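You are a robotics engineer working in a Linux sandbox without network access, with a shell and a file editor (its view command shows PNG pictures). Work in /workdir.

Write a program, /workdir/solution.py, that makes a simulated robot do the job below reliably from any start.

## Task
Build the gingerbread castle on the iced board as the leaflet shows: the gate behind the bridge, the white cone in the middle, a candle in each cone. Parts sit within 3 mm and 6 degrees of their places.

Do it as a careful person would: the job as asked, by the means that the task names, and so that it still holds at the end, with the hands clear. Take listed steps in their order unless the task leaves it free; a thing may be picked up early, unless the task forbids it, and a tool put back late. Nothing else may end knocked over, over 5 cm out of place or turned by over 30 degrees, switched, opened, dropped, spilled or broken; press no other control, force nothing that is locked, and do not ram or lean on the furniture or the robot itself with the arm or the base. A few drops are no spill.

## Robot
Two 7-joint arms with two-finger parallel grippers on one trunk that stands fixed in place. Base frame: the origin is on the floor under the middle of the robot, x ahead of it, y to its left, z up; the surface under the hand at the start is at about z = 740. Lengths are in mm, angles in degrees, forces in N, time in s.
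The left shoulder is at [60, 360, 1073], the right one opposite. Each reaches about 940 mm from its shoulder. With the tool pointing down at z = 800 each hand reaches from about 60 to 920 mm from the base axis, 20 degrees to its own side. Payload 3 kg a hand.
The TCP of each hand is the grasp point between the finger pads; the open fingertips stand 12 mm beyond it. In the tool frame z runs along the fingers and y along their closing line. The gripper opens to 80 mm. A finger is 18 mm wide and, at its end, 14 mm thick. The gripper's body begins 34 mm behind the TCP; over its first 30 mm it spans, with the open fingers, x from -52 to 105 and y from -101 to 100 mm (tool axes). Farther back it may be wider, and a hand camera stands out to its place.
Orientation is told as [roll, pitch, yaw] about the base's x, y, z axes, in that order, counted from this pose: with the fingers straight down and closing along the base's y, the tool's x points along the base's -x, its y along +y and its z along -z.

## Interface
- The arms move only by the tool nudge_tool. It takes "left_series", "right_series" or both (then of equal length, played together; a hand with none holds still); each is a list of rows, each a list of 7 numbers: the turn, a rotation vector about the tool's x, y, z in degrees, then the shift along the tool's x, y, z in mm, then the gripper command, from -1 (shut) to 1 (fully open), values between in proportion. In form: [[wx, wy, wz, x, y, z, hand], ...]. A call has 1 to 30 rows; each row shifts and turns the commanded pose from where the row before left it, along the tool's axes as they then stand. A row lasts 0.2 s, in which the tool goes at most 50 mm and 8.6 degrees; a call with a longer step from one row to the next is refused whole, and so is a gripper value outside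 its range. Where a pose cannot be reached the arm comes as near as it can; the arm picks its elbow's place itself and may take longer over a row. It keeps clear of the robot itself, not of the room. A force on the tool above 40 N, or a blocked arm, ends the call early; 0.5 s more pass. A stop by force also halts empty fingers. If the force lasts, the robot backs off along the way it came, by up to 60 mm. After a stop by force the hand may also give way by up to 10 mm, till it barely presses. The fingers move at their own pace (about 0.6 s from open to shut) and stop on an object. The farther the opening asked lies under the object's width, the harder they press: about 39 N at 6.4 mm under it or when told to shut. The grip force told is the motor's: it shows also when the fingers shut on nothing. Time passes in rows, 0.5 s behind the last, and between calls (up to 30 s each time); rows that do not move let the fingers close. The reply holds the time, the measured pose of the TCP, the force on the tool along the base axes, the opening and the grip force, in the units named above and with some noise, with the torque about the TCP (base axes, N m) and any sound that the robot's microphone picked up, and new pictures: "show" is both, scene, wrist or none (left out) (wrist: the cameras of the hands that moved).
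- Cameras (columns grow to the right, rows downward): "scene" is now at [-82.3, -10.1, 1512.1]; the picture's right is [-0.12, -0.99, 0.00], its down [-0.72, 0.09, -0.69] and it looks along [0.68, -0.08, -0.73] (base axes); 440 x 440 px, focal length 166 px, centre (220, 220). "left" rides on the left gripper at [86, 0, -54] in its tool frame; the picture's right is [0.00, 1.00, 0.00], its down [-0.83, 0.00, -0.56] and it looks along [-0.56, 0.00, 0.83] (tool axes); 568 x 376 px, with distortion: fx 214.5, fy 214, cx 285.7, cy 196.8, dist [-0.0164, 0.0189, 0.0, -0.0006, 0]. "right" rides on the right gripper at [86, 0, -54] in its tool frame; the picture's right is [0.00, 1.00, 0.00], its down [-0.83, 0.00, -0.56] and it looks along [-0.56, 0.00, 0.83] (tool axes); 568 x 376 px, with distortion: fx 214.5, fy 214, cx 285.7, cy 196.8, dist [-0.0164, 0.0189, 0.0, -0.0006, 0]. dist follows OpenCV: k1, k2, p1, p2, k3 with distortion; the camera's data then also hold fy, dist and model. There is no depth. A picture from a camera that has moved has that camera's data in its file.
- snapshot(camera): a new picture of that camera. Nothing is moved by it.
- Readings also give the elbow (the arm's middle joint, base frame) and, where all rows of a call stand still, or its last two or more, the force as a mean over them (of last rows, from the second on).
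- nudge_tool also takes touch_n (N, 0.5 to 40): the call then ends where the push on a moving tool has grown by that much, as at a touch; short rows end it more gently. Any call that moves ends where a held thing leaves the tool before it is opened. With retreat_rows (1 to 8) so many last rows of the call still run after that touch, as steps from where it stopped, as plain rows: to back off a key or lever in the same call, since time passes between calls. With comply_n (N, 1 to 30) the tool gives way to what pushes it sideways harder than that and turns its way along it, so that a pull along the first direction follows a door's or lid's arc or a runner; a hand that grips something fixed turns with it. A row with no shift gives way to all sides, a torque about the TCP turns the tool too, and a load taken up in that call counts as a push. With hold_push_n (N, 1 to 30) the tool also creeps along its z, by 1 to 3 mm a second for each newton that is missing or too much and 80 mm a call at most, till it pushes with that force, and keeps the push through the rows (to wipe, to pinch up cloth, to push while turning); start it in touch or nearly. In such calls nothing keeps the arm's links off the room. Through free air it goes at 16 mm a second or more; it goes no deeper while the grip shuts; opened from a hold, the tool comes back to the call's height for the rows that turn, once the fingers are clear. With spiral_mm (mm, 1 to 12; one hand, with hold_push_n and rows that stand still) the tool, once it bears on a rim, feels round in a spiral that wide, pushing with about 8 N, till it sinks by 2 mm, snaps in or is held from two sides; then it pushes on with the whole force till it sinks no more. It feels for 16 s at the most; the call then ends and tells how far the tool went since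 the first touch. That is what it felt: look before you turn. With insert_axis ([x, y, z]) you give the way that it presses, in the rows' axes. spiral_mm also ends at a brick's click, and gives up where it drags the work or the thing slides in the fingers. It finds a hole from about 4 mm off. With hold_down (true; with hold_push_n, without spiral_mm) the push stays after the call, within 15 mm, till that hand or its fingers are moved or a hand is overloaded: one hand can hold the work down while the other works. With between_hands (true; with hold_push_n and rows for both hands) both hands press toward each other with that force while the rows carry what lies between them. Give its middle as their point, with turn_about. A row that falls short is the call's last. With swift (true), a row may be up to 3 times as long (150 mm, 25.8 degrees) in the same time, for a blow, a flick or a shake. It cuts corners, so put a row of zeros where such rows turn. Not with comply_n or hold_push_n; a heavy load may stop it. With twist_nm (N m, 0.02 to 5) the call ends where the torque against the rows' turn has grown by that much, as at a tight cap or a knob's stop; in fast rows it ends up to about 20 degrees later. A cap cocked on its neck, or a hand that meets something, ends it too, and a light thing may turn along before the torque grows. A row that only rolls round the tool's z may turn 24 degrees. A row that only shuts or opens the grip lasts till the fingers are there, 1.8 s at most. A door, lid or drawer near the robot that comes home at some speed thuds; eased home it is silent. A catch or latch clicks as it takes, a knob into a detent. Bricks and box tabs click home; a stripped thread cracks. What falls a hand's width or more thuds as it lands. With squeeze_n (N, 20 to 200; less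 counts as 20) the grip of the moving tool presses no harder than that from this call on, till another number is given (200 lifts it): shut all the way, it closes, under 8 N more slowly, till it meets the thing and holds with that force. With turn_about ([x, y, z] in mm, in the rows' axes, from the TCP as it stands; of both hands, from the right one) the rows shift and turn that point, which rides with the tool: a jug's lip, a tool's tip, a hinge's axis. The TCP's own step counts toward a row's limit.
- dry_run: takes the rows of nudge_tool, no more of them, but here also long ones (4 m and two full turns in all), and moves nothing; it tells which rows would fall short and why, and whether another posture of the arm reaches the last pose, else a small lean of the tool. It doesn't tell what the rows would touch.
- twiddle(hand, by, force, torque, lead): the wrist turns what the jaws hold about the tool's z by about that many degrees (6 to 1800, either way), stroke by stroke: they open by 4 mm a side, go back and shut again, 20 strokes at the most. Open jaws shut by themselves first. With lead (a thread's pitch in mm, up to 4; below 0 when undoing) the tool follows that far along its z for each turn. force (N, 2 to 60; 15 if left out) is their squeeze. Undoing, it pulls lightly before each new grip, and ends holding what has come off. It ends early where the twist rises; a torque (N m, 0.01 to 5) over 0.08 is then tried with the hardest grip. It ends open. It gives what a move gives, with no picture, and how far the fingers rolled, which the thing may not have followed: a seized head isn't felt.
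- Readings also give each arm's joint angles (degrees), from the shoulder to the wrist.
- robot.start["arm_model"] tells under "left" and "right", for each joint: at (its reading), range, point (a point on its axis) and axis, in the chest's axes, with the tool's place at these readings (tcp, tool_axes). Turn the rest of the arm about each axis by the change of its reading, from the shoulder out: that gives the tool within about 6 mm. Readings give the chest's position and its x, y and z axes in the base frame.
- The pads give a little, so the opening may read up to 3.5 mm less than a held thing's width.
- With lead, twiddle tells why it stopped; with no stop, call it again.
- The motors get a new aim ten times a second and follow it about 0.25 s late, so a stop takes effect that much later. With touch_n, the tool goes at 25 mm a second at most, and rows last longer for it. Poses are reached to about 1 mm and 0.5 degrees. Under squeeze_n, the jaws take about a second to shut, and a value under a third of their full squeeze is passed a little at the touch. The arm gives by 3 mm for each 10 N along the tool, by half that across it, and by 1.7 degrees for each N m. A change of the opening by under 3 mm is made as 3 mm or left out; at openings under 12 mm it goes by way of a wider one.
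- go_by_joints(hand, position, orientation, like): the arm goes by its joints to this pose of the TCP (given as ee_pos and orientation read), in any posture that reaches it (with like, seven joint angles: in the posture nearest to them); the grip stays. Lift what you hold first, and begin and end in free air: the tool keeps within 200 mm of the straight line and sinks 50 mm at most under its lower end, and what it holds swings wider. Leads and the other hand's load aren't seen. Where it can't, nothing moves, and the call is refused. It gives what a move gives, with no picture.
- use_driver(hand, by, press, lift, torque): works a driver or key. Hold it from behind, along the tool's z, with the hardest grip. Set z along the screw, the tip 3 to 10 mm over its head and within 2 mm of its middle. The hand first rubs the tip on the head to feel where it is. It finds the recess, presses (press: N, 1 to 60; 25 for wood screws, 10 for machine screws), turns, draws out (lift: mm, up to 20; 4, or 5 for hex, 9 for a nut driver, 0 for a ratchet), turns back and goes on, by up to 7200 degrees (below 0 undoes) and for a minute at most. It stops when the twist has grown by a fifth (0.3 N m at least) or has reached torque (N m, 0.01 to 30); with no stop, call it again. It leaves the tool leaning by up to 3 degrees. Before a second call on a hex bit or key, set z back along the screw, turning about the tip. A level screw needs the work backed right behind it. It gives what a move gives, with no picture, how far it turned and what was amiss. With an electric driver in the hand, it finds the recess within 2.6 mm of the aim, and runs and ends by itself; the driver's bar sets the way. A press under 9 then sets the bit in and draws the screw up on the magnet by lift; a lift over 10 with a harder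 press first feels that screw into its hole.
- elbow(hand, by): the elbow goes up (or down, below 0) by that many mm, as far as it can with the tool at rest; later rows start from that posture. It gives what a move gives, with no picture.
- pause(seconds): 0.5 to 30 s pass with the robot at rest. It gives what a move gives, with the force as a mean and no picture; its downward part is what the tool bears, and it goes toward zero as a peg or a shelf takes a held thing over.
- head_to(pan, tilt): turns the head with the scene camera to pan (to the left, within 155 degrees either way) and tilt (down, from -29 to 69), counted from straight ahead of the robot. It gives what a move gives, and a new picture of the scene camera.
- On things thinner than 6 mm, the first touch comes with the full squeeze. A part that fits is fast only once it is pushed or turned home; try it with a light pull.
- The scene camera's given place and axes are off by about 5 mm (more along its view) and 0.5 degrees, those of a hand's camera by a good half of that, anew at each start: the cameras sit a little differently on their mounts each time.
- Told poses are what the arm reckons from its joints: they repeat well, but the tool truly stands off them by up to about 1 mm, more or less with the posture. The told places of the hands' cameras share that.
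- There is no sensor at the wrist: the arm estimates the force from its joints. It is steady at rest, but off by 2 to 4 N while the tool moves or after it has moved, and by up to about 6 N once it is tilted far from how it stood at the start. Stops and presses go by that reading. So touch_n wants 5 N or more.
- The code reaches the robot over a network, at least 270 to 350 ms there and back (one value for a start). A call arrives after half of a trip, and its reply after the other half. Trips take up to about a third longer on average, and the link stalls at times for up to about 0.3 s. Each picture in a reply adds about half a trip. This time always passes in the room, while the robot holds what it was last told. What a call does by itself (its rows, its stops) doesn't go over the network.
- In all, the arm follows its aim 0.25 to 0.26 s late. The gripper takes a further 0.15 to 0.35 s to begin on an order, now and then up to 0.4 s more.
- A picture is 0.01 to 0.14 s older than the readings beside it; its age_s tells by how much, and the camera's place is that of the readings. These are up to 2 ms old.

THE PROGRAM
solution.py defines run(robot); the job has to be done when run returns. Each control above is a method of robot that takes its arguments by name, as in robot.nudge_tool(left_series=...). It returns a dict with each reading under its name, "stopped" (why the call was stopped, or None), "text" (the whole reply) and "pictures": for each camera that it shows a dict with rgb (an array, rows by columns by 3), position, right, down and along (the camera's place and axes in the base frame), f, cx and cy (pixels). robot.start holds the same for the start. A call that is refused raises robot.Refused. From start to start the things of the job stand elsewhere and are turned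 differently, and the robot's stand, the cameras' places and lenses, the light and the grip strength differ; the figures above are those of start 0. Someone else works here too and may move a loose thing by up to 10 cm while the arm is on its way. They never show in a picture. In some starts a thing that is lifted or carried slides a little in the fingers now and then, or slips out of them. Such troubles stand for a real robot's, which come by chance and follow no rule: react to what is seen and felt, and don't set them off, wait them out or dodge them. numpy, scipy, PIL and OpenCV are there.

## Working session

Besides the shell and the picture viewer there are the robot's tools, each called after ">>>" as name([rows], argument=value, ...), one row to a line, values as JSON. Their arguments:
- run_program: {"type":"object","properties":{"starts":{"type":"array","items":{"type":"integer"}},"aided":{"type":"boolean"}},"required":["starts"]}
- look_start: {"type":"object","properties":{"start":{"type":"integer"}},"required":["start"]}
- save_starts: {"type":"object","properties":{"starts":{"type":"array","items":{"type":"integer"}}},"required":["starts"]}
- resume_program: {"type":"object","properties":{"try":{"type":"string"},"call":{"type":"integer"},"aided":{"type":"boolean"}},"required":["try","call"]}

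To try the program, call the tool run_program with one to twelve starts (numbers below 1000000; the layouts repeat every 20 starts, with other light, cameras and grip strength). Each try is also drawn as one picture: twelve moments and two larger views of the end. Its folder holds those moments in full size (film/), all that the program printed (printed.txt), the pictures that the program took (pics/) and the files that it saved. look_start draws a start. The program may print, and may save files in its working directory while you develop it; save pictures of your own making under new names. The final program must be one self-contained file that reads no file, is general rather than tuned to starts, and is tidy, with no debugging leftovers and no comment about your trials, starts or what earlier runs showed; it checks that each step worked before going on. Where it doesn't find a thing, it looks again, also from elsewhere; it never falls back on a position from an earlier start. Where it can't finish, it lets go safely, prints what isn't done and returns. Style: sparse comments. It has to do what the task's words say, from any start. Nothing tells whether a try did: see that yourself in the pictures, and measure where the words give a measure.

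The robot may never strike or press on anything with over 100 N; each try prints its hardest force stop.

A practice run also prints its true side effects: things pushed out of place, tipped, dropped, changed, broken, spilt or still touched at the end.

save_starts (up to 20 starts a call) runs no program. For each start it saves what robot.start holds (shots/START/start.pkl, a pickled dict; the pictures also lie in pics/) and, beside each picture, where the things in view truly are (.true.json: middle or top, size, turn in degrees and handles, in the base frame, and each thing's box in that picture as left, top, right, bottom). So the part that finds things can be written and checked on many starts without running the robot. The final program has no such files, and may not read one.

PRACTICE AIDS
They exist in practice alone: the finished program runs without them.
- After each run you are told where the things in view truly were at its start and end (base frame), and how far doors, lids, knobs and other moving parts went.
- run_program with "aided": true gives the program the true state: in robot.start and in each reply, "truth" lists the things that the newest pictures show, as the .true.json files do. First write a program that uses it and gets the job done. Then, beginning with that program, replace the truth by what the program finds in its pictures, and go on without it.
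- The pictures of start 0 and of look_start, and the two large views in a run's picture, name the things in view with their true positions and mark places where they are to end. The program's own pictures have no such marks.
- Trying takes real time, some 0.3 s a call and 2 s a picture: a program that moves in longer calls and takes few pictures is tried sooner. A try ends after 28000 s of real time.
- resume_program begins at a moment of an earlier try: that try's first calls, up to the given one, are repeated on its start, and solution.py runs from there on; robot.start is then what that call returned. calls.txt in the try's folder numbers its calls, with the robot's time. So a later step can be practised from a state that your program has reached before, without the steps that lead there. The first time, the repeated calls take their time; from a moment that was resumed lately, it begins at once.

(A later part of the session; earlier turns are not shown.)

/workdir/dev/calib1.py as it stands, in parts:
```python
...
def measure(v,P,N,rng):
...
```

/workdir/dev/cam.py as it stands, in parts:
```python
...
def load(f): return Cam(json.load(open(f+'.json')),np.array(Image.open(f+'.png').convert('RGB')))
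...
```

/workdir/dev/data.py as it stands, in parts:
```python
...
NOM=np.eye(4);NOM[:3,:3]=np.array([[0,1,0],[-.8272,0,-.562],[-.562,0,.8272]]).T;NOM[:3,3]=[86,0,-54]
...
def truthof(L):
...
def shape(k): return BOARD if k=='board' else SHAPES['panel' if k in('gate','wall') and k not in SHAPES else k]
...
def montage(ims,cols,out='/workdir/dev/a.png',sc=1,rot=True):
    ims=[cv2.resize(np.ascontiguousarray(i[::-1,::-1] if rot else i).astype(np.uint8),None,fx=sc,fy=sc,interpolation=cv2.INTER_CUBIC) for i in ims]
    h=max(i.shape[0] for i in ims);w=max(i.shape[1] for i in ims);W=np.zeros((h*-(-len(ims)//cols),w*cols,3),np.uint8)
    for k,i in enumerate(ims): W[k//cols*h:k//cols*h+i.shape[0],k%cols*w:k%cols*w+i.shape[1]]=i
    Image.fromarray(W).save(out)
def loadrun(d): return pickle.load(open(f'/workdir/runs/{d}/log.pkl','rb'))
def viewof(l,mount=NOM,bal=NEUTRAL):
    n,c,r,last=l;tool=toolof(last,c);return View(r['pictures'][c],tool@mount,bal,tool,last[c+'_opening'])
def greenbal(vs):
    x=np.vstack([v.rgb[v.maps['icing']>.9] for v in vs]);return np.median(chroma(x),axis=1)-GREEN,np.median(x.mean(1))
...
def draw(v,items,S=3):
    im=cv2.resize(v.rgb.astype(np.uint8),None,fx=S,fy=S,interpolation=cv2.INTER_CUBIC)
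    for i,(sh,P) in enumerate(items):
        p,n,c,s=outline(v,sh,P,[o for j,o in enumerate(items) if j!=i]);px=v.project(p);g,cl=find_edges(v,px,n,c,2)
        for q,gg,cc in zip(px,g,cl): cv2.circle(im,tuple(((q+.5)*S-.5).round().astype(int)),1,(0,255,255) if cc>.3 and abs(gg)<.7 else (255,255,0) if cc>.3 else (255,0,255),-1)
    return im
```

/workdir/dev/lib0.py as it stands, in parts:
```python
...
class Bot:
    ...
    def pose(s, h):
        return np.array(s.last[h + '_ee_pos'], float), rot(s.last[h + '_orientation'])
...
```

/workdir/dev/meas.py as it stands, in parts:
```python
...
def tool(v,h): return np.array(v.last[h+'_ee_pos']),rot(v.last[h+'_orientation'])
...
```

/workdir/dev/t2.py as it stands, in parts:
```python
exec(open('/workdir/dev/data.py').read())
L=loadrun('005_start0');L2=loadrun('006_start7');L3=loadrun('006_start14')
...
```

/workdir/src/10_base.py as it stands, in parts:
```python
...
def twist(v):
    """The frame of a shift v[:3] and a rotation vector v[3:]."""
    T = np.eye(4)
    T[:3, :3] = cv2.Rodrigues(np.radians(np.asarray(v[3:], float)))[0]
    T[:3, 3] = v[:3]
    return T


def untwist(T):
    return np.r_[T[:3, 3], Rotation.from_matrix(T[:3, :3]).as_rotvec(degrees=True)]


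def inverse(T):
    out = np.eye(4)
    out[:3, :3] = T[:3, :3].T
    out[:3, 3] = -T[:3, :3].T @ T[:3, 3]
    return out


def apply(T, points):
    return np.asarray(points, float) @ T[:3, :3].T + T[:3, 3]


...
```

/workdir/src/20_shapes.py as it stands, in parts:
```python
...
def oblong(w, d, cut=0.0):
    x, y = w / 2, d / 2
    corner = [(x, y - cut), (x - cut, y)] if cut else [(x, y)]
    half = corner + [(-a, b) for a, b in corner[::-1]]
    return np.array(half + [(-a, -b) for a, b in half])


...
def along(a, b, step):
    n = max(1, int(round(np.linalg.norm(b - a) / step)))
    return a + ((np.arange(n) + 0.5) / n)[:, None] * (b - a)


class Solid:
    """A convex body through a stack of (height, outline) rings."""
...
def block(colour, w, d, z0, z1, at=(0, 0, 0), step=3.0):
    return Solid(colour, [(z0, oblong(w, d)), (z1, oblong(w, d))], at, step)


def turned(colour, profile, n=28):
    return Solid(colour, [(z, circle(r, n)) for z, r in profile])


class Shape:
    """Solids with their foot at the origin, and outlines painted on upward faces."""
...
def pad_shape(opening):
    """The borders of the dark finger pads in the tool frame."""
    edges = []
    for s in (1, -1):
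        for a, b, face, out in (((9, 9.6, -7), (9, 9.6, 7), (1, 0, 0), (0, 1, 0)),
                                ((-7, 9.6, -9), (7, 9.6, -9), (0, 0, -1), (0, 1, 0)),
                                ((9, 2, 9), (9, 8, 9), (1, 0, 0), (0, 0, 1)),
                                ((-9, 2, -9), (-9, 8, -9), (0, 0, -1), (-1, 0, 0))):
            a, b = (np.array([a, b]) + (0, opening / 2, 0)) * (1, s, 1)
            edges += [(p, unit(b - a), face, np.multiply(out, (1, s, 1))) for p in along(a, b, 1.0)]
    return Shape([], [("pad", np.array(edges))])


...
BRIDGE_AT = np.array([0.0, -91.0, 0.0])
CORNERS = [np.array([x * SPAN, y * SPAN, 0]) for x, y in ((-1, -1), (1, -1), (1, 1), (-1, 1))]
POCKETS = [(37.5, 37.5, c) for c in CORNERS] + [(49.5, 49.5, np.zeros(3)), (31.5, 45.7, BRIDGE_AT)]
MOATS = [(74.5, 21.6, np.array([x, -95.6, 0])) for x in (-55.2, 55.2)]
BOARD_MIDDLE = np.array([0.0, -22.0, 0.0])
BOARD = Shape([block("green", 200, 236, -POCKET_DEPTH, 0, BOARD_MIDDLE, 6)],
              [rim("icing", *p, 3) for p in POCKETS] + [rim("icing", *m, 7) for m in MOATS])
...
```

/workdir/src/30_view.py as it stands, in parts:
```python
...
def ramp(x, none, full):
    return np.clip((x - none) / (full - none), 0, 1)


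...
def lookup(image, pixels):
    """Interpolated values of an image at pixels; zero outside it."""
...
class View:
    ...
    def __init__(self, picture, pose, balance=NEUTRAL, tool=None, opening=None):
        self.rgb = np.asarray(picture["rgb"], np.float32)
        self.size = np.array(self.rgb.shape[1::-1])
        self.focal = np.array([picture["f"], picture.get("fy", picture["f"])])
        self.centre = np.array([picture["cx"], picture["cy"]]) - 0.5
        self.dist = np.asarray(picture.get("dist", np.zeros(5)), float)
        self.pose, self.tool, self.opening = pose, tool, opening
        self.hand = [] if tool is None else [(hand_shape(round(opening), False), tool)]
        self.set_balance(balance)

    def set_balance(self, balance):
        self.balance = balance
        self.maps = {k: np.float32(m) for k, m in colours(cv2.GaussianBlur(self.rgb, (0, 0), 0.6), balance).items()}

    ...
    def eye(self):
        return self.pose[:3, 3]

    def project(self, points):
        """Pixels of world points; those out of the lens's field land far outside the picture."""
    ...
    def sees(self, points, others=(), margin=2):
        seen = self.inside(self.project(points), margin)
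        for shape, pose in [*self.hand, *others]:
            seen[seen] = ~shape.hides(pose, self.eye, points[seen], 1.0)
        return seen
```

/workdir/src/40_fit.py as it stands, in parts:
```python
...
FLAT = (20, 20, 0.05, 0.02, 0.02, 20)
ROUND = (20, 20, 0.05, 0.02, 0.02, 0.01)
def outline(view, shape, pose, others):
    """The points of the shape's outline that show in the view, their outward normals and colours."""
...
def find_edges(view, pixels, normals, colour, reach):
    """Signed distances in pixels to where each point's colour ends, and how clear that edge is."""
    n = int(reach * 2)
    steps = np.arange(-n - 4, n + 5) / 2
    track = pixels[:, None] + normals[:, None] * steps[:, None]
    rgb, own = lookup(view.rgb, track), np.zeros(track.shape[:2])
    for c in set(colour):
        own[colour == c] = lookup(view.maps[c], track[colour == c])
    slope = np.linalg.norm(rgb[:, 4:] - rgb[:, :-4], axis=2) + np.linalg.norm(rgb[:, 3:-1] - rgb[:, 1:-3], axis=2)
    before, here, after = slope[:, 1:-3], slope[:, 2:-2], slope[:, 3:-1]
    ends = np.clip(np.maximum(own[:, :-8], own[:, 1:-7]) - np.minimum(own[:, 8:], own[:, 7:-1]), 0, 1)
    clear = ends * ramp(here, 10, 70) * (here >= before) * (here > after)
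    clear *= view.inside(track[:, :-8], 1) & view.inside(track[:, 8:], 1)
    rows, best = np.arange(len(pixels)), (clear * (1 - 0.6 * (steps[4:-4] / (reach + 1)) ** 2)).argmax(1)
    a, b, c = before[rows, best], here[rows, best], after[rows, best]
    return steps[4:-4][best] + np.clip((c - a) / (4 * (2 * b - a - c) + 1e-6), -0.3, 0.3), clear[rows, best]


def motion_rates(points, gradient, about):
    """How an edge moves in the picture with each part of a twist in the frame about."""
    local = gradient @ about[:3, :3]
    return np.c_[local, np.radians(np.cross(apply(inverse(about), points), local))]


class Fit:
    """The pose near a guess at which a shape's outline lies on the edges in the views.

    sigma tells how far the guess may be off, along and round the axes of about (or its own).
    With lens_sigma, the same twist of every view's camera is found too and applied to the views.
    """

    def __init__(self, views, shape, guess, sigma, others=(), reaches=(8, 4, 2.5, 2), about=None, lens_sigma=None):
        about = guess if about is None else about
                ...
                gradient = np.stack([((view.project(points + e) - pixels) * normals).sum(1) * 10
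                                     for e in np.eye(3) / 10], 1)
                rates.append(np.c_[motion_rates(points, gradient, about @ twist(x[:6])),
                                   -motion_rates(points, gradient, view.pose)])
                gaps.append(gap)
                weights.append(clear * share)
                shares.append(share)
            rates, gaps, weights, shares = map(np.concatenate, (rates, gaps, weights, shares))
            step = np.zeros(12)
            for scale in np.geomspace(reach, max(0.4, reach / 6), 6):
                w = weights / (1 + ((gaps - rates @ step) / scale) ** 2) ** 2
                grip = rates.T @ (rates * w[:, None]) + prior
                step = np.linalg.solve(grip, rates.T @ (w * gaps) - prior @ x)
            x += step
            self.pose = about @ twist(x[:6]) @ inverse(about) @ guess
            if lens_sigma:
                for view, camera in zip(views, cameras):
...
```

```bash
cd /workdir; python3 - <<'E'
import re
def sub(f,a,b):
    s=open(f).read();assert a in s,(f,a);open(f,'w').write(s.replace(a,b))
f='/workdir/src/20_shapes.py'
sub(f,'''(((9, 9.6, -7), (9, 9.6, 7), (1, 0, 0), (0, 1, 0)),
                                ((-7, 9.6, -9), (7, 9.6, -9), (0, 0, -1), (0, 1, 0)),
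                                ((9, 2, 9), (9, 8, 9), (1, 0, 0), (0, 0, 1)),
                                ((-9, 2, -9), (-9, 8, -9), (0, 0, -1), (-1, 0, 0))):''','''(((9, 9.35, -3), (9, 9.35, 8), (1, 0, 0), (0, 1, 0)),
                                ((9, 1, 9.6), (9, 8, 9.6), (1, 0, 0), (0, 0, 1))):''')
sub(f,'along(a, b, 1.0)]','along(a, b, 0.7)]')
sub(f,'(31.5, 45.7, BRIDGE_AT)','(31.6, 45.7, BRIDGE_AT)')
sub(f,'MOATS = [(74.5, 21.6, np.array([x, -95.6, 0])) for x in (-55.2, 55.2)]','MOATS = [(76, 21.6, np.array([x, -95.3, 0])) for x in (-54.3, 54.3)]')
sub(f,'block("green", 200, 236,','block("green", 199.6, 235.4,')
sub(f,'BOARD_MIDDLE = np.array([0.0, -22.0, 0.0])','BOARD_MIDDLE = np.array([0.0, -21.9, 0.0])')
sub('/workdir/src/30_view.py','in [*self.hand, *others]:','in others:')
f='/workdir/src/40_fit.py'
s=open(f).read()
s=s[:s.index('class Fit:')]+'''def measure(view, shape, pose, others, reach):
    """For the outline's points: pixels per mm of shift, gap to the edge, its weight, the outline's share."""
    points, normals, colour, share = outline(view, shape, pose, others)
    pixels = view.project(points)
    gap, clear = find_edges(view, pixels, normals, colour, reach)
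    gradient = np.stack([((view.project(points + e) - pixels) * normals).sum(1) * 10 for e in np.eye(3) / 10], 1)
    return points, gradient, gap, clear * share, share


class Fit:
    """The pose near a guess at which a shape's outline lies on the edges in the views.

    sigma tells how far the guess may be off, along and round the axes of about (or its own).
    With lens_sigma, a twist common to the views' cameras is found too, also from the finger pads.
    """

    def __init__(self, views, shape, guess, sigma, others=(), reaches=(8, 4, 2.5, 2), about=None, lens_sigma=None):
        about = guess if about is None else about
        prior = np.diag(1 / np.square([*sigma, *(lens_sigma or [1e-3] * 6)]))
        cameras, x, self.pose = [v.pose for v in views], np.zeros(12), guess
        for reach in reaches:
            rows = []
            for view in views:
                points, gradient, *rest = measure(view, shape, self.pose, [*view.hand, *others], reach)
                rows.append((np.c_[motion_rates(points, gradient, about @ twist(x[:6])),
                                   -motion_rates(points, gradient, view.pose)], *rest))
                if lens_sigma and reach < reaches[0]:
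                    points, gradient, *rest = measure(view, pad_shape(view.opening), view.tool, [], 1.5 * reach)
                    rows.append((np.c_[np.zeros((len(points), 6)), -motion_rates(points, gradient, view.pose)], *rest))
            rates, gaps, weights, shares = map(np.concatenate, zip(*rows))
'''+s[s.index('            step = np.zeros(12)'):]
open(f,'w').write(s)
sub('/workdir/dev/data.py','outline(v,sh,P,[o for','outline(v,sh,P,v.hand+[o for')
E
cat >> dev/data.py <<'E'
def calibrate(L,h,T,sel=('cal',)):
    vs=[viewof(l) for l in L if l[1]==h and l[0] in sel];bal=greenbal(vs)
    for v in vs:v.set_balance(bal)
    B=[P for k,P in T if k=='board'][0]
    f=Fit(vs,BOARD,B,(20,20,.3,.05,.05,5),reaches=(10,10,6,4,2.5,2,2),lens_sigma=(4,4,6,.7,.7,.7))
    return f,bal,vs,B
E
cat > dev/t.py <<'E'
exec(open('/workdir/dev/data.py').read())
import collections
R=collections.defaultdict(list)
for st in (3,7,8,14,17,19):
    L=loadrun(f'006_start{st}');T=truthof(L)
    for h in ('left','right'):
        f,bal,vs,B=calibrate(L,h,T)
        print(st,h[0],f.shift,untwist(f.lens),'%.2f %d'%(f.share,f.support))
        vs=[viewof(l,NOM@f.lens,bal) for l in L if l[1]==h and l[0]=='survey']
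        items=[(shape(k),P) for k,P in T if k!='board'];out=[]
        for k,P in T:
            if k=='board' or (P[1,3]>B[1,3])!=(h=='left'): continue
            oth=[o for o in items if o[1] is not P]
            g=Fit(vs,shape(k),P,ROUND if 'one' in k or k=='candle' else FLAT,oth,reaches=(4,2.5,2))
            d=g.pose[:3,3]-P[:3,3];R[k].append([*d[:2],g.shift[5],g.share])
            for v in vs:
                p,G,gap,w,s=measure(v,shape(k),g.pose,v.hand+oth,3);loc=apply(inverse(g.pose),p)
                for l,gg,ww,GG in zip(loc,gap,w,G):
                    if ww>.2: R[k,round(l[2]/(1 if 'one' in k or k=='bridge' else 4),0)*(1 if 'one' in k or k=='bridge' else 4)].append(gg/np.linalg.norm(GG))
for k in [k for k in R if isinstance(k,str)]:
    print(k,np.mean(R[k],0),np.std(R[k],0))
    print('    ',' '.join('%g:%.1f'%(j[1],np.median(R[j])) for j in sorted(j for j in R if j[0]==k and not isinstance(j,str)) if len(R[j])>15))
E
python3 dev/t.py
```

```text
3 l [ 1.81  0.71  0.05  0.01 -0.   -0.93] [ 0.82 -4.19  1.69  0.03 -0.34 -0.31] 0.82 1131
3 r [ 0.4  -0.26 -0.09 -0.01 -0.01 -0.31] [ 4.45 -0.42 -1.89 -0.13  0.14  0.04] 0.85 1161
7 l [ 0.07 -0.07 -0.03 -0.01 -0.   -0.4 ] [-0.39 -0.39 -2.02  0.06  0.08 -0.08] 0.84 1152
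7 r [ 0.99  0.24  0.05 -0.01 -0.02 -0.55] [-1.14 -0.67  0.12 -0.14 -0.17  0.19] 0.81 1112
8 l [ 0.57 -0.03  0.1   0.02  0.   -0.22] [-1.23 -1.1  -6.79 -0.29 -0.18 -0.14] 0.75 1021
8 r [ 0.91 -0.16  0.15 -0.02 -0.01 -0.32] [0.42 2.48 2.53 0.01 0.14 0.05] 0.84 1164
14 l [-0.32 -0.24  0.15 -0.   -0.01 -0.07] [-1.78 -0.36 -1.61 -0.03 -0.04 -0.08] 0.83 1144
14 r [ 0.21 -0.42 -0.37 -0.02  0.   -0.08] [-0.28  0.29  1.6   0.05  0.22 -0.05] 0.82 1130
17 l [-1.03  0.63 -0.14  0.01  0.    0.68] [ 0.14  0.13 -1.16 -0.03  0.14 -0.21] 0.75 1036
17 r [-0.88 -0.9  -0.14 -0.02  0.    0.43] [1.36 1.86 3.72 0.33 0.4  0.11] 0.78 1079
19 l [-0.66 -0.2  -0.23 -0.02  0.01  0.15] [-3.58  0.01  3.34  0.    0.15  0.05] 0.79 1086
19 r [ 0.73  0.39 -0.21 -0.   -0.01  0.1 ] [-0.61  0.73 -2.18  0.04  0.27  0.48] 0.80 1100
keep [-0.2   0.02 -0.46  0.69] [0.46 0.7  0.53 0.03]
     0:-0.1 4:-0.3 8:-0.1 12:-0.1 16:-0.2 20:-0.2 24:-0.3 28:-0.3 32:-0.3 36:-0.2 40:-0.2 44:-0.2 48:-0.4 52:-0.2 56:-0.2 60:-0.2 64:-0.2 68:-0.2 72:-0.3 76:-0.2 80:-0.4 84:-0.4 88:-0.7 92:-1.1 96:-1.1 100:-0.4 104:-0.1 108:0.8 112:0.4
tower [-0.29  0.14  0.21  0.65] [0.61 0.62 1.56 0.05]
     0:-0.2 4:-0.3 8:-0.3 12:-0.4 16:-0.3 20:-0.3 24:-0.4 28:-0.4 32:-0.3 36:-0.4 40:-0.3 44:-0.3 48:-0.3 52:-0.3 56:-0.2 60:-0.3 64:-0.2 68:-0.2 72:-0.2 76:-0.3 80:-0.2 84:0.0 88:0.8 92:0.5
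pink cone [-0.36  0.11  0.    0.4 ] [0.42 0.53 0.   0.07]
     0:0.1 12:-0.2 13:0.3 16:0.3 19:0.2 22:0.2 25:0.1 28:0.0 31:-0.0 34:-0.1 37:-0.2 40:-0.2 43:-0.2 46:-0.5 49:-2.9 50:-2.8
white cone [-0.2   0.4  -0.    0.42] [0.32 0.37 0.   0.06]
     0:0.1 12:-0.3 13:0.1 16:0.2 19:0.3 22:0.1 25:0.0 28:-0.0 31:0.1 34:0.1 50:-2.9
bridge [-0.04  0.16 -0.16  0.76] [0.34 0.53 0.32 0.03]
     0:-0.5 1:-0.8 4:-0.6 7:-0.7 10:-0.8 11:0.1 12:-0.3 16:-0.1 17:-0.2
gate [-0.51  0.08 -0.03  0.64] [0.52 1.02 0.44 0.02]
     0:-0.9 4:-0.4 8:-0.3 12:-0.3 16:-0.3 20:-0.5 24:-0.4 28:-0.5 32:-0.5 36:-0.5 40:-0.4 44:-0.5 48:-0.5 52:-0.4 56:-0.2 60:-0.2 64:-0.2 68:-0.1
wall [-0.51  0.06  0.01  0.64] [0.5  1.04 0.3  0.08]
     0:-0.6 4:-0.5 8:-0.5 12:-0.5 16:-0.4 20:-0.4 24:-0.4 28:-0.4 32:-0.5 36:-0.4 40:-0.4 44:-0.4 48:-0.3 52:-0.4 56:-0.3 60:-0.2 64:-0.2 68:-0.3
candle [-1.07  0.11  0.    0.5 ] [0.92 0.75 0.   0.03]
     12:-0.3 16:-0.4 20:-0.4 24:-0.5 28:-0.3 32:-0.2 36:-0.2 40:-0.1 44:0.0 48:0.1 52:0.1 56:-0.3
```

```bash
cd /workdir; cat > dev/t2.py <<'E'
exec(open('/workdir/dev/data.py').read())
L=loadrun('005_start0');L4=loadrun('004_start0');T=truthof(L[:1]+L[19:20]+L[24:25])
print([(l[0],l[1]) for l in L4])
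B=[P for k,P in T if k=='board'][0]
M={}
for h,idx in (('left',[6,7,8,15,16,17]),('right',[28,29,30])):
    vs=[viewof(L[i]) for i in idx]+[viewof(l) for l in L4 if l[1]==h and l[0].startswith('cal')];bal=greenbal(vs)
    for v in vs:v.set_balance(bal)
    f=Fit(vs,BOARD,B,(1,1,.3,.05,.05,1),reaches=(10,10,6,4,2.5,2,2),lens_sigma=(4,4,6,.7,.7,.7));print(h,len(vs),f.shift,untwist(f.lens),f.share);M[h]=(NOM@f.lens,bal)
pickle.dump(M,open('dev/m0.pkl','wb'))
ims=[]
def zoom(i,k,sig,S=4,half=(75,90)):
    l=L[i];v=viewof(l,*M[l[1]]);T=truthof([l]);
    kk,P=min([t for t in T if t[0]==k],key=lambda t:np.linalg.norm(t[1][:2,3]-v.tool[:2,3]))
    g=Fit([v],shape(k),P,sig);print(i,k,g.shift,g.share)
    im=draw(v,[(shape(k),g.pose)],S);c=v.project(apply(g.pose,[0,0,shape(k).height/2]))
    c=np.clip(c,half,v.size-half).astype(int)
    ims.append(im[(c[1]-half[1])*S:(c[1]+half[1])*S,(c[0]-half[0])*S:(c[0]+half[0])*S])
zoom(9,'white cone',ROUND);zoom(10,'white cone',ROUND);zoom(1,'tower',FLAT)
zoom(18,'bridge',FLAT);zoom(25,'candle',ROUND);zoom(0,'pink cone',ROUND)
montage(ims,3)
E
python3 dev/t2.py
```

```text
[('leaf', 'right'), ('leaf', 'right'), ('leaf', 'right'), ('leaf', 'right'), ('leaf', 'right'), ('leaf', 'right'), ('leaf', 'right'), ('cal', 'right'), ('cal', 'right'), ('cal', 'right'), ('cal', 'right'), ('cal', 'right'), ('cal', 'right'), ('cal', 'right'), ('hand', 'left'), ('hand', 'left'), ('hand', 'left'), ('hand', 'right'), ('hand', 'left'), ('cal', 'left'), ('cal', 'left'), ('cal', 'left'), ('cal', 'left'), ('cal', 'left'), ('cal', 'left')]
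left 12 [-0.19 -0.18 -0.16 -0.02 -0.02 -0.22] [-0.38  0.91  1.66 -0.38  0.06 -0.07] 0.7885955811959585
right 10 [-0.74 -0.34 -0.11  0.02 -0.01 -0.23] [-1.32  1.64 -7.88 -0.42 -0.03  0.12] 0.8207701419624633
9 white cone [ 0.7   0.37 -0.   -0.   -0.   -0.  ] 0.6447960958789414
10 white cone [ 0.41  0.18  0.   -0.   -0.    0.  ] 0.5163377056519598
1 tower [-0.09 -0.09 -0.   -0.    0.    3.2 ] 0.5670525066628213
18 bridge [-0.03  0.55 -0.   -0.   -0.   -0.05] 0.7632198555983684
25 candle [-0.54 -0.32 -0.    0.   -0.    0.  ] 0.5443835394291264
0 pink cone [ 1.11  0.03 -0.   -0.    0.   -0.  ] 0.22697157775867913
```

View /workdir/dev/a.png

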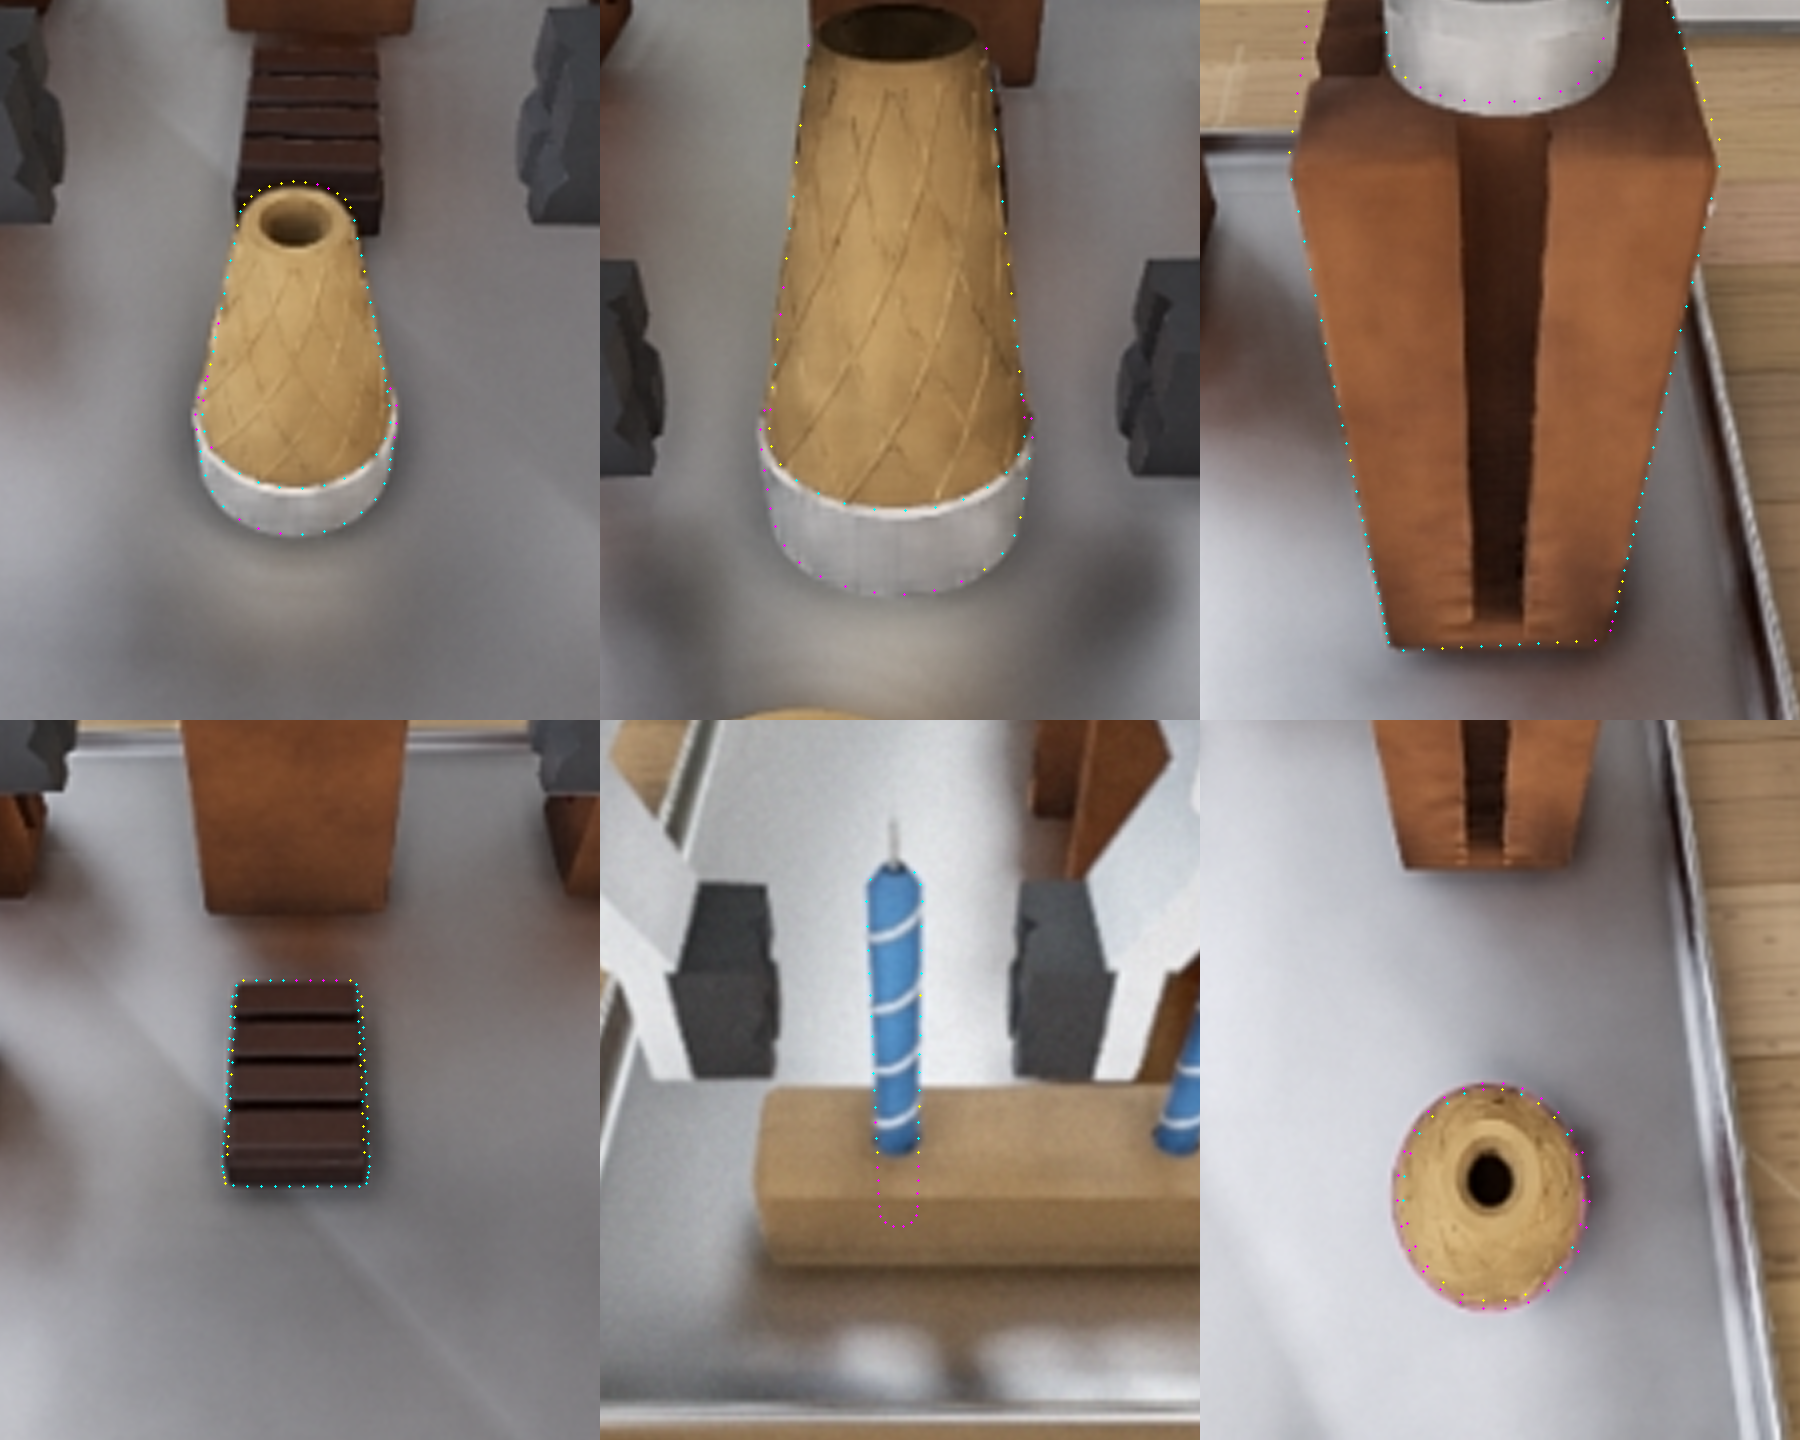

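```bash
cd /workdir; cat >> dev/data.py <<'E'
def sub(f,a,b):
    f='/workdir/src/'+f if '/' not in f else f
    s=open(f).read();assert s.count(a)==1,(f,a,s.count(a));open(f,'w').write(s.replace(a,b))
E
cat > dev/t.py <<'E'
exec(open('/workdir/dev/data.py').read())
import collections
data=[]
for st in (3,7,8,14,17,19):
    L=loadrun(f'006_start{st}');T=truthof(L)
    for h in ('left','right'):
        f,bal,vs,B=calibrate(L,h,T)
        data.append((st,h,T,B,[viewof(l,NOM@f.lens,bal) for l in L if l[1]==h and l[0]=='survey']))
for p in (1,1.6,2.2):
    R=collections.defaultdict(list)
    for st,h,T,B,vs in data:
        for v in vs:
            if not hasattr(v,'raw'): v.raw=v.rgb
            v.rgb=np.float32(255*(v.raw/255)**p)
        items=[(shape(k),P) for k,P in T if k!='board']
        for k,P in T:
            if k not in('keep','tower','wall') or (P[1,3]>B[1,3])!=(h=='left'): continue
            oth=[o for o in items if o[1] is not P]
            g=Fit(vs,shape(k),P,FLAT,oth,reaches=(3,2))
            for v in vs:
                pt,G,gap,w,s=measure(v,shape(k),g.pose,v.hand+oth,3);loc=apply(inverse(g.pose),pt)
                m=(w>.2)&(loc[:,2]>5)&(loc[:,2]<55);R[st,h]+=list(gap[m]/np.linalg.norm(G[m],axis=1))
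    print(p,' '.join('%.2f'%np.median(R[k]) for k in sorted(R,key=lambda k:k[::-1])),'mad %.2f'%np.mean([np.median(abs(R[k]-np.median(R[k]))) for k in R]))
E
python3 dev/t.py
```

```text
1 -0.27 -0.25 -0.14 -0.37 -0.30 -0.58 -0.54 -0.46 -0.36 -0.27 -0.26 -0.49 mad 0.32
1.6 -0.10 -0.19 -0.07 -0.28 -0.13 -0.37 -0.42 -0.32 -0.22 -0.21 -0.14 -0.30 mad 0.28
2.2 0.01 -0.13 -0.01 -0.22 -0.05 -0.18 -0.27 -0.15 -0.08 -0.25 -0.05 -0.10 mad 0.26
```

```bash
cd /workdir; python3 - <<'E'
exec(open('/workdir/dev/data.py').read())
sub('40_fit.py','rgb, own = lookup(view.rgb, track), np.zeros','light, own = lookup(view.light, track), np.zeros')
sub('40_fit.py','''    slope = np.linalg.norm(rgb[:, 4:] - rgb[:, :-4], axis=2) + np.linalg.norm(rgb[:, 3:-1] - rgb[:, 1:-3], axis=2)
''','''    slope = sum(np.linalg.norm(d, axis=2) for d in (light[:, 4:] - light[:, :-4], light[:, 3:-1] - light[:, 1:-3]))
''')
sub('40_fit.py','''    clear = ends * ramp(here, 10, 70) * (here >= before) * (here > after)
''','''    contrast = here / np.sqrt(light[:, 4:-4].mean(2) + 0.005)
    clear = ends * ramp(contrast, 0.08, 0.55) * (here >= before) * (here > after)
''')
sub('30_view.py','''        self.size =''','''        self.light = (self.rgb / 255) ** 2.2
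        self.size =''')
sub('/workdir/dev/glob.py.txt','p,n,c,s=outline(v,sh,P,others)','p,n,c,s=outline(v,sh,P,v.hand+others)')
E
python3 dev/glob.py.txt | head -12
cat > dev/dims.py <<'E'
exec(open('/workdir/dev/data.py').read())
from scipy.optimize import least_squares
obs={}
M=pickle.load(open('/workdir/dev/m0.pkl','rb'));L=loadrun('005_start0')
def add(kinds,vs,T,near=None):
    items=[(shape(k),P) for k,P in T if k!='board']
    for k,P in T:
        if k in kinds and (near is None or np.linalg.norm(P[:2,3]-near)<130):
            if sum(v.sees(apply(P,[[0,0,20]]),v.hand).sum() for v in vs): obs.setdefault(kinds[0],[]).append((k,vs,P,[o for o in items if o[1] is not P]))
K=[('tower',),('keep',),('pink cone','white cone'),('wall','gate'),('bridge',),('candle',)]
for idx in ([0,1],[9,10],[18],[19,20],[24,25]):
    vs=[viewof(L[i],*M[L[i][1]]) for i in idx];T=truthof([L[i] for i in idx])
    for ks in K: add(ks,vs,T,vs[0].tool[:2,3])
for st in (7,14,19):
    Ls=loadrun(f'006_start{st}');T=truthof(Ls)
    for h in ('left','right'):
        f,bal,vs,B=calibrate(Ls,h,T);vs=[viewof(l,NOM@f.lens,bal) for l in Ls if l[1]==h and l[0]=='survey']
        for ks in K: add(ks,vs,T,np.array([B[0,3],B[1,3]+SIDE[h]*315]))
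def tower(p,k): 
    w,cut,top,peg,ptop=p;h=85 if k=='tower' else 105
    return Shape([Solid("crust",[(0,oblong(w-1.2,w-1.2,cut)),(0.9,oblong(w,w,cut)),(h-top,oblong(w,w,cut)),(h,oblong(w-2*top,w-2*top,cut))]),turned("white",[(h,peg),(h+6,peg),(h+8,ptop)])])
def cone(p,k): return Shape([turned(k.split()[0],[(0,p[0]),(p[1],p[0])]),turned('wafer',[(p[1],p[2]),(p[4],p[3])])])
def panel(p,k): return Shape([block("crust",p[0],p[1],p[5],p[2])]+[block("crust",p[3],p[1],p[2],p[4],(x,0,0)) for x in (-33,-11,11,33)])
def bridge(p,k): return Shape([block("cocoa",p[0],p[1],0,p[2]),Solid("cocoa",[(p[2],oblong(p[3]+1,p[4]+1)),(p[5],oblong(p[3],p[4]))])])
def candle(p,k): return Shape([turned("blue",[(0,p[0]),(p[1],p[0]),(p[2],p[3])],12)])
for key,make,p in (('tower',tower,[36,.8,1,10.8,9.5]),('keep',tower,[48,.8,1,10.8,9.5]),('pink cone',cone,[16,12,15.4,6.5,50]),('wall',panel,[99,6,58,10,66,0.01]),('bridge',bridge,[30,44,11,27,41,17]),('candle',candle,[3,53,56,1.5])):
    p=np.array(p,float);p0=p.copy()
    for it in range(3):
        A=[];b=[];W=[];sh_={}
        for k,vs,P,oth in obs[key]:
            if k not in sh_: sh_[k]=[make(p,k)]+[make(p+e*.02,k) for e in np.eye(len(p))]
            sh=sh_[k][0];g=Fit(vs,sh,P,(1,1,.3,.02,.02,1 if key not in('pink cone','candle') else .01),oth,reaches=(3,2))
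            for v in vs:
                pt,G,gap,w,s=measure(v,sh,g.pose,v.hand+oth,3)
                if not len(pt): continue
                loc=apply(inverse(g.pose),pt);ei=np.linalg.norm(loc[:,None]-sh.edges[None,:,0],axis=2).argmin(1)
                A.append(np.stack([((((s2.edges[ei,0] if len(s2.edges)==len(sh.edges) else sh.edges[ei,0])-sh.edges[ei,0])@g.pose[:3,:3].T)*G).sum(1)/.02 for s2 in sh_[k][1:]],1));b.append(gap);W.append(w)
        A,b,W=map(np.concatenate,(A,b,W));d=np.zeros(len(p))
        for _ in range(8):
            w=W/(1+((b-A@d)/.6)**2)**2;H=A.T@(A*w[:,None])+np.eye(len(p));d=np.linalg.solve(H,A.T@(w*b)-(p-p0))
        p+=d
    print(key,len(obs[key]),p,np.sqrt(np.diag(np.linalg.inv(H))))
E
python3 dev/dims.py
```

```text
med res 0.13477529395583449
x -15.8 paint ->-15.80 (254) | x -16.3 paint ->-17.60 (50) | x -24.75 paint ->-24.69 (550) | x -43.25 paint ->-42.84 (645) | x -80.75 paint ->-80.62 (694) | x -92.3 paint ->-91.83 (88) | x -99.8 -3 ->-99.72 (6) | x -99.8 -6 ->-99.53 (465) | x -99.8 0 ->-99.50 (1228) | x 15.8 paint ->16.19 (196) | x 16.3 paint ->16.50 (49) | x 24.75 paint ->25.15 (511) | x 43.25 paint ->43.30 (698) | x 80.75 paint ->81.05 (595) | x 92.3 paint ->92.43 (86) | x 99.8 -3 ->99.77 (5) | x 99.8 -6 ->99.94 (652) | x 99.8 0 ->100.04 (1032) | y -106.1 paint ->-105.80 (1405) | y -113.85 paint ->-113.99 (279) | y -139.6 -3 ->-139.57 (2) | y -139.6 -6 ->-139.60 (641) | y -139.6 0 ->-139.58 (691) | y -24.75 paint ->-24.88 (637) | y -43.25 paint ->-43.06 (576) | y -68.15 paint ->-67.98 (191) | y -80.75 paint ->-80.88 (527) | y -84.5 paint ->-84.82 (1367) | y 24.75 paint ->24.88 (415) | y 43.25 paint ->43.12 (792) | y 80.75 paint ->80.90 (557) | y 95.8 -3 ->93.54 (10) | y 95.8 -6 ->95.24 (84) | y 95.8 0 ->95.82 (1604) | 
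 ('P', np.int64(1), 1) [0.14] 0.0870400503776319 0.06675534036659664
 ('P', np.int64(2), 1) [0.14] 0.1242037120131805 0.10648471035738366
('board', 3) [ 0.39  0.07 -0.   -0.    0.   -0.45]
('board', 7) [ 0.18  0.12 -0.   -0.   -0.   -0.46]
('board', 8) [ 0.52 -0.13  0.   -0.    0.   -0.28]
('board', 14) [-0.24 -0.21 -0.   -0.   -0.   -0.15]
('board', 17) [-0.78 -0.04 -0.   -0.   -0.    0.39]
('board', 19) [-0.05  0.09 -0.   -0.   -0.    0.07]
view [ 0.    0.01  0.    0.   -0.   -0.  ] [0.33 0.36 0.32 0.04 0.03 0.05]
dlens
tower 14 [35.85  0.95  1.31 10.52  8.25] [0.1  0.2  0.15 0.04 0.17]
keep 5 [47.99  1.12  1.36 10.5   8.48] [0.15 0.23 0.19 0.09 0.3 ]
pink cone 13 [16.12 12.72 15.3   6.94 49.02] [0.05 0.13 0.06 0.1  0.2 ]
wall 15 [98.88  5.75 57.65  9.7  65.64 -0.32] [0.13 0.07 0.12 0.2  0.09 0.33]
bridge 5 [29.68 43.95 11.07 28.23 41.53 16.05] [0.21 0.29 0.68 0.24 0.39 0.47]
candle 7 [ 2.94 53.15 56.16  2.02] [0.05 0.77 0.96 0.48]
```

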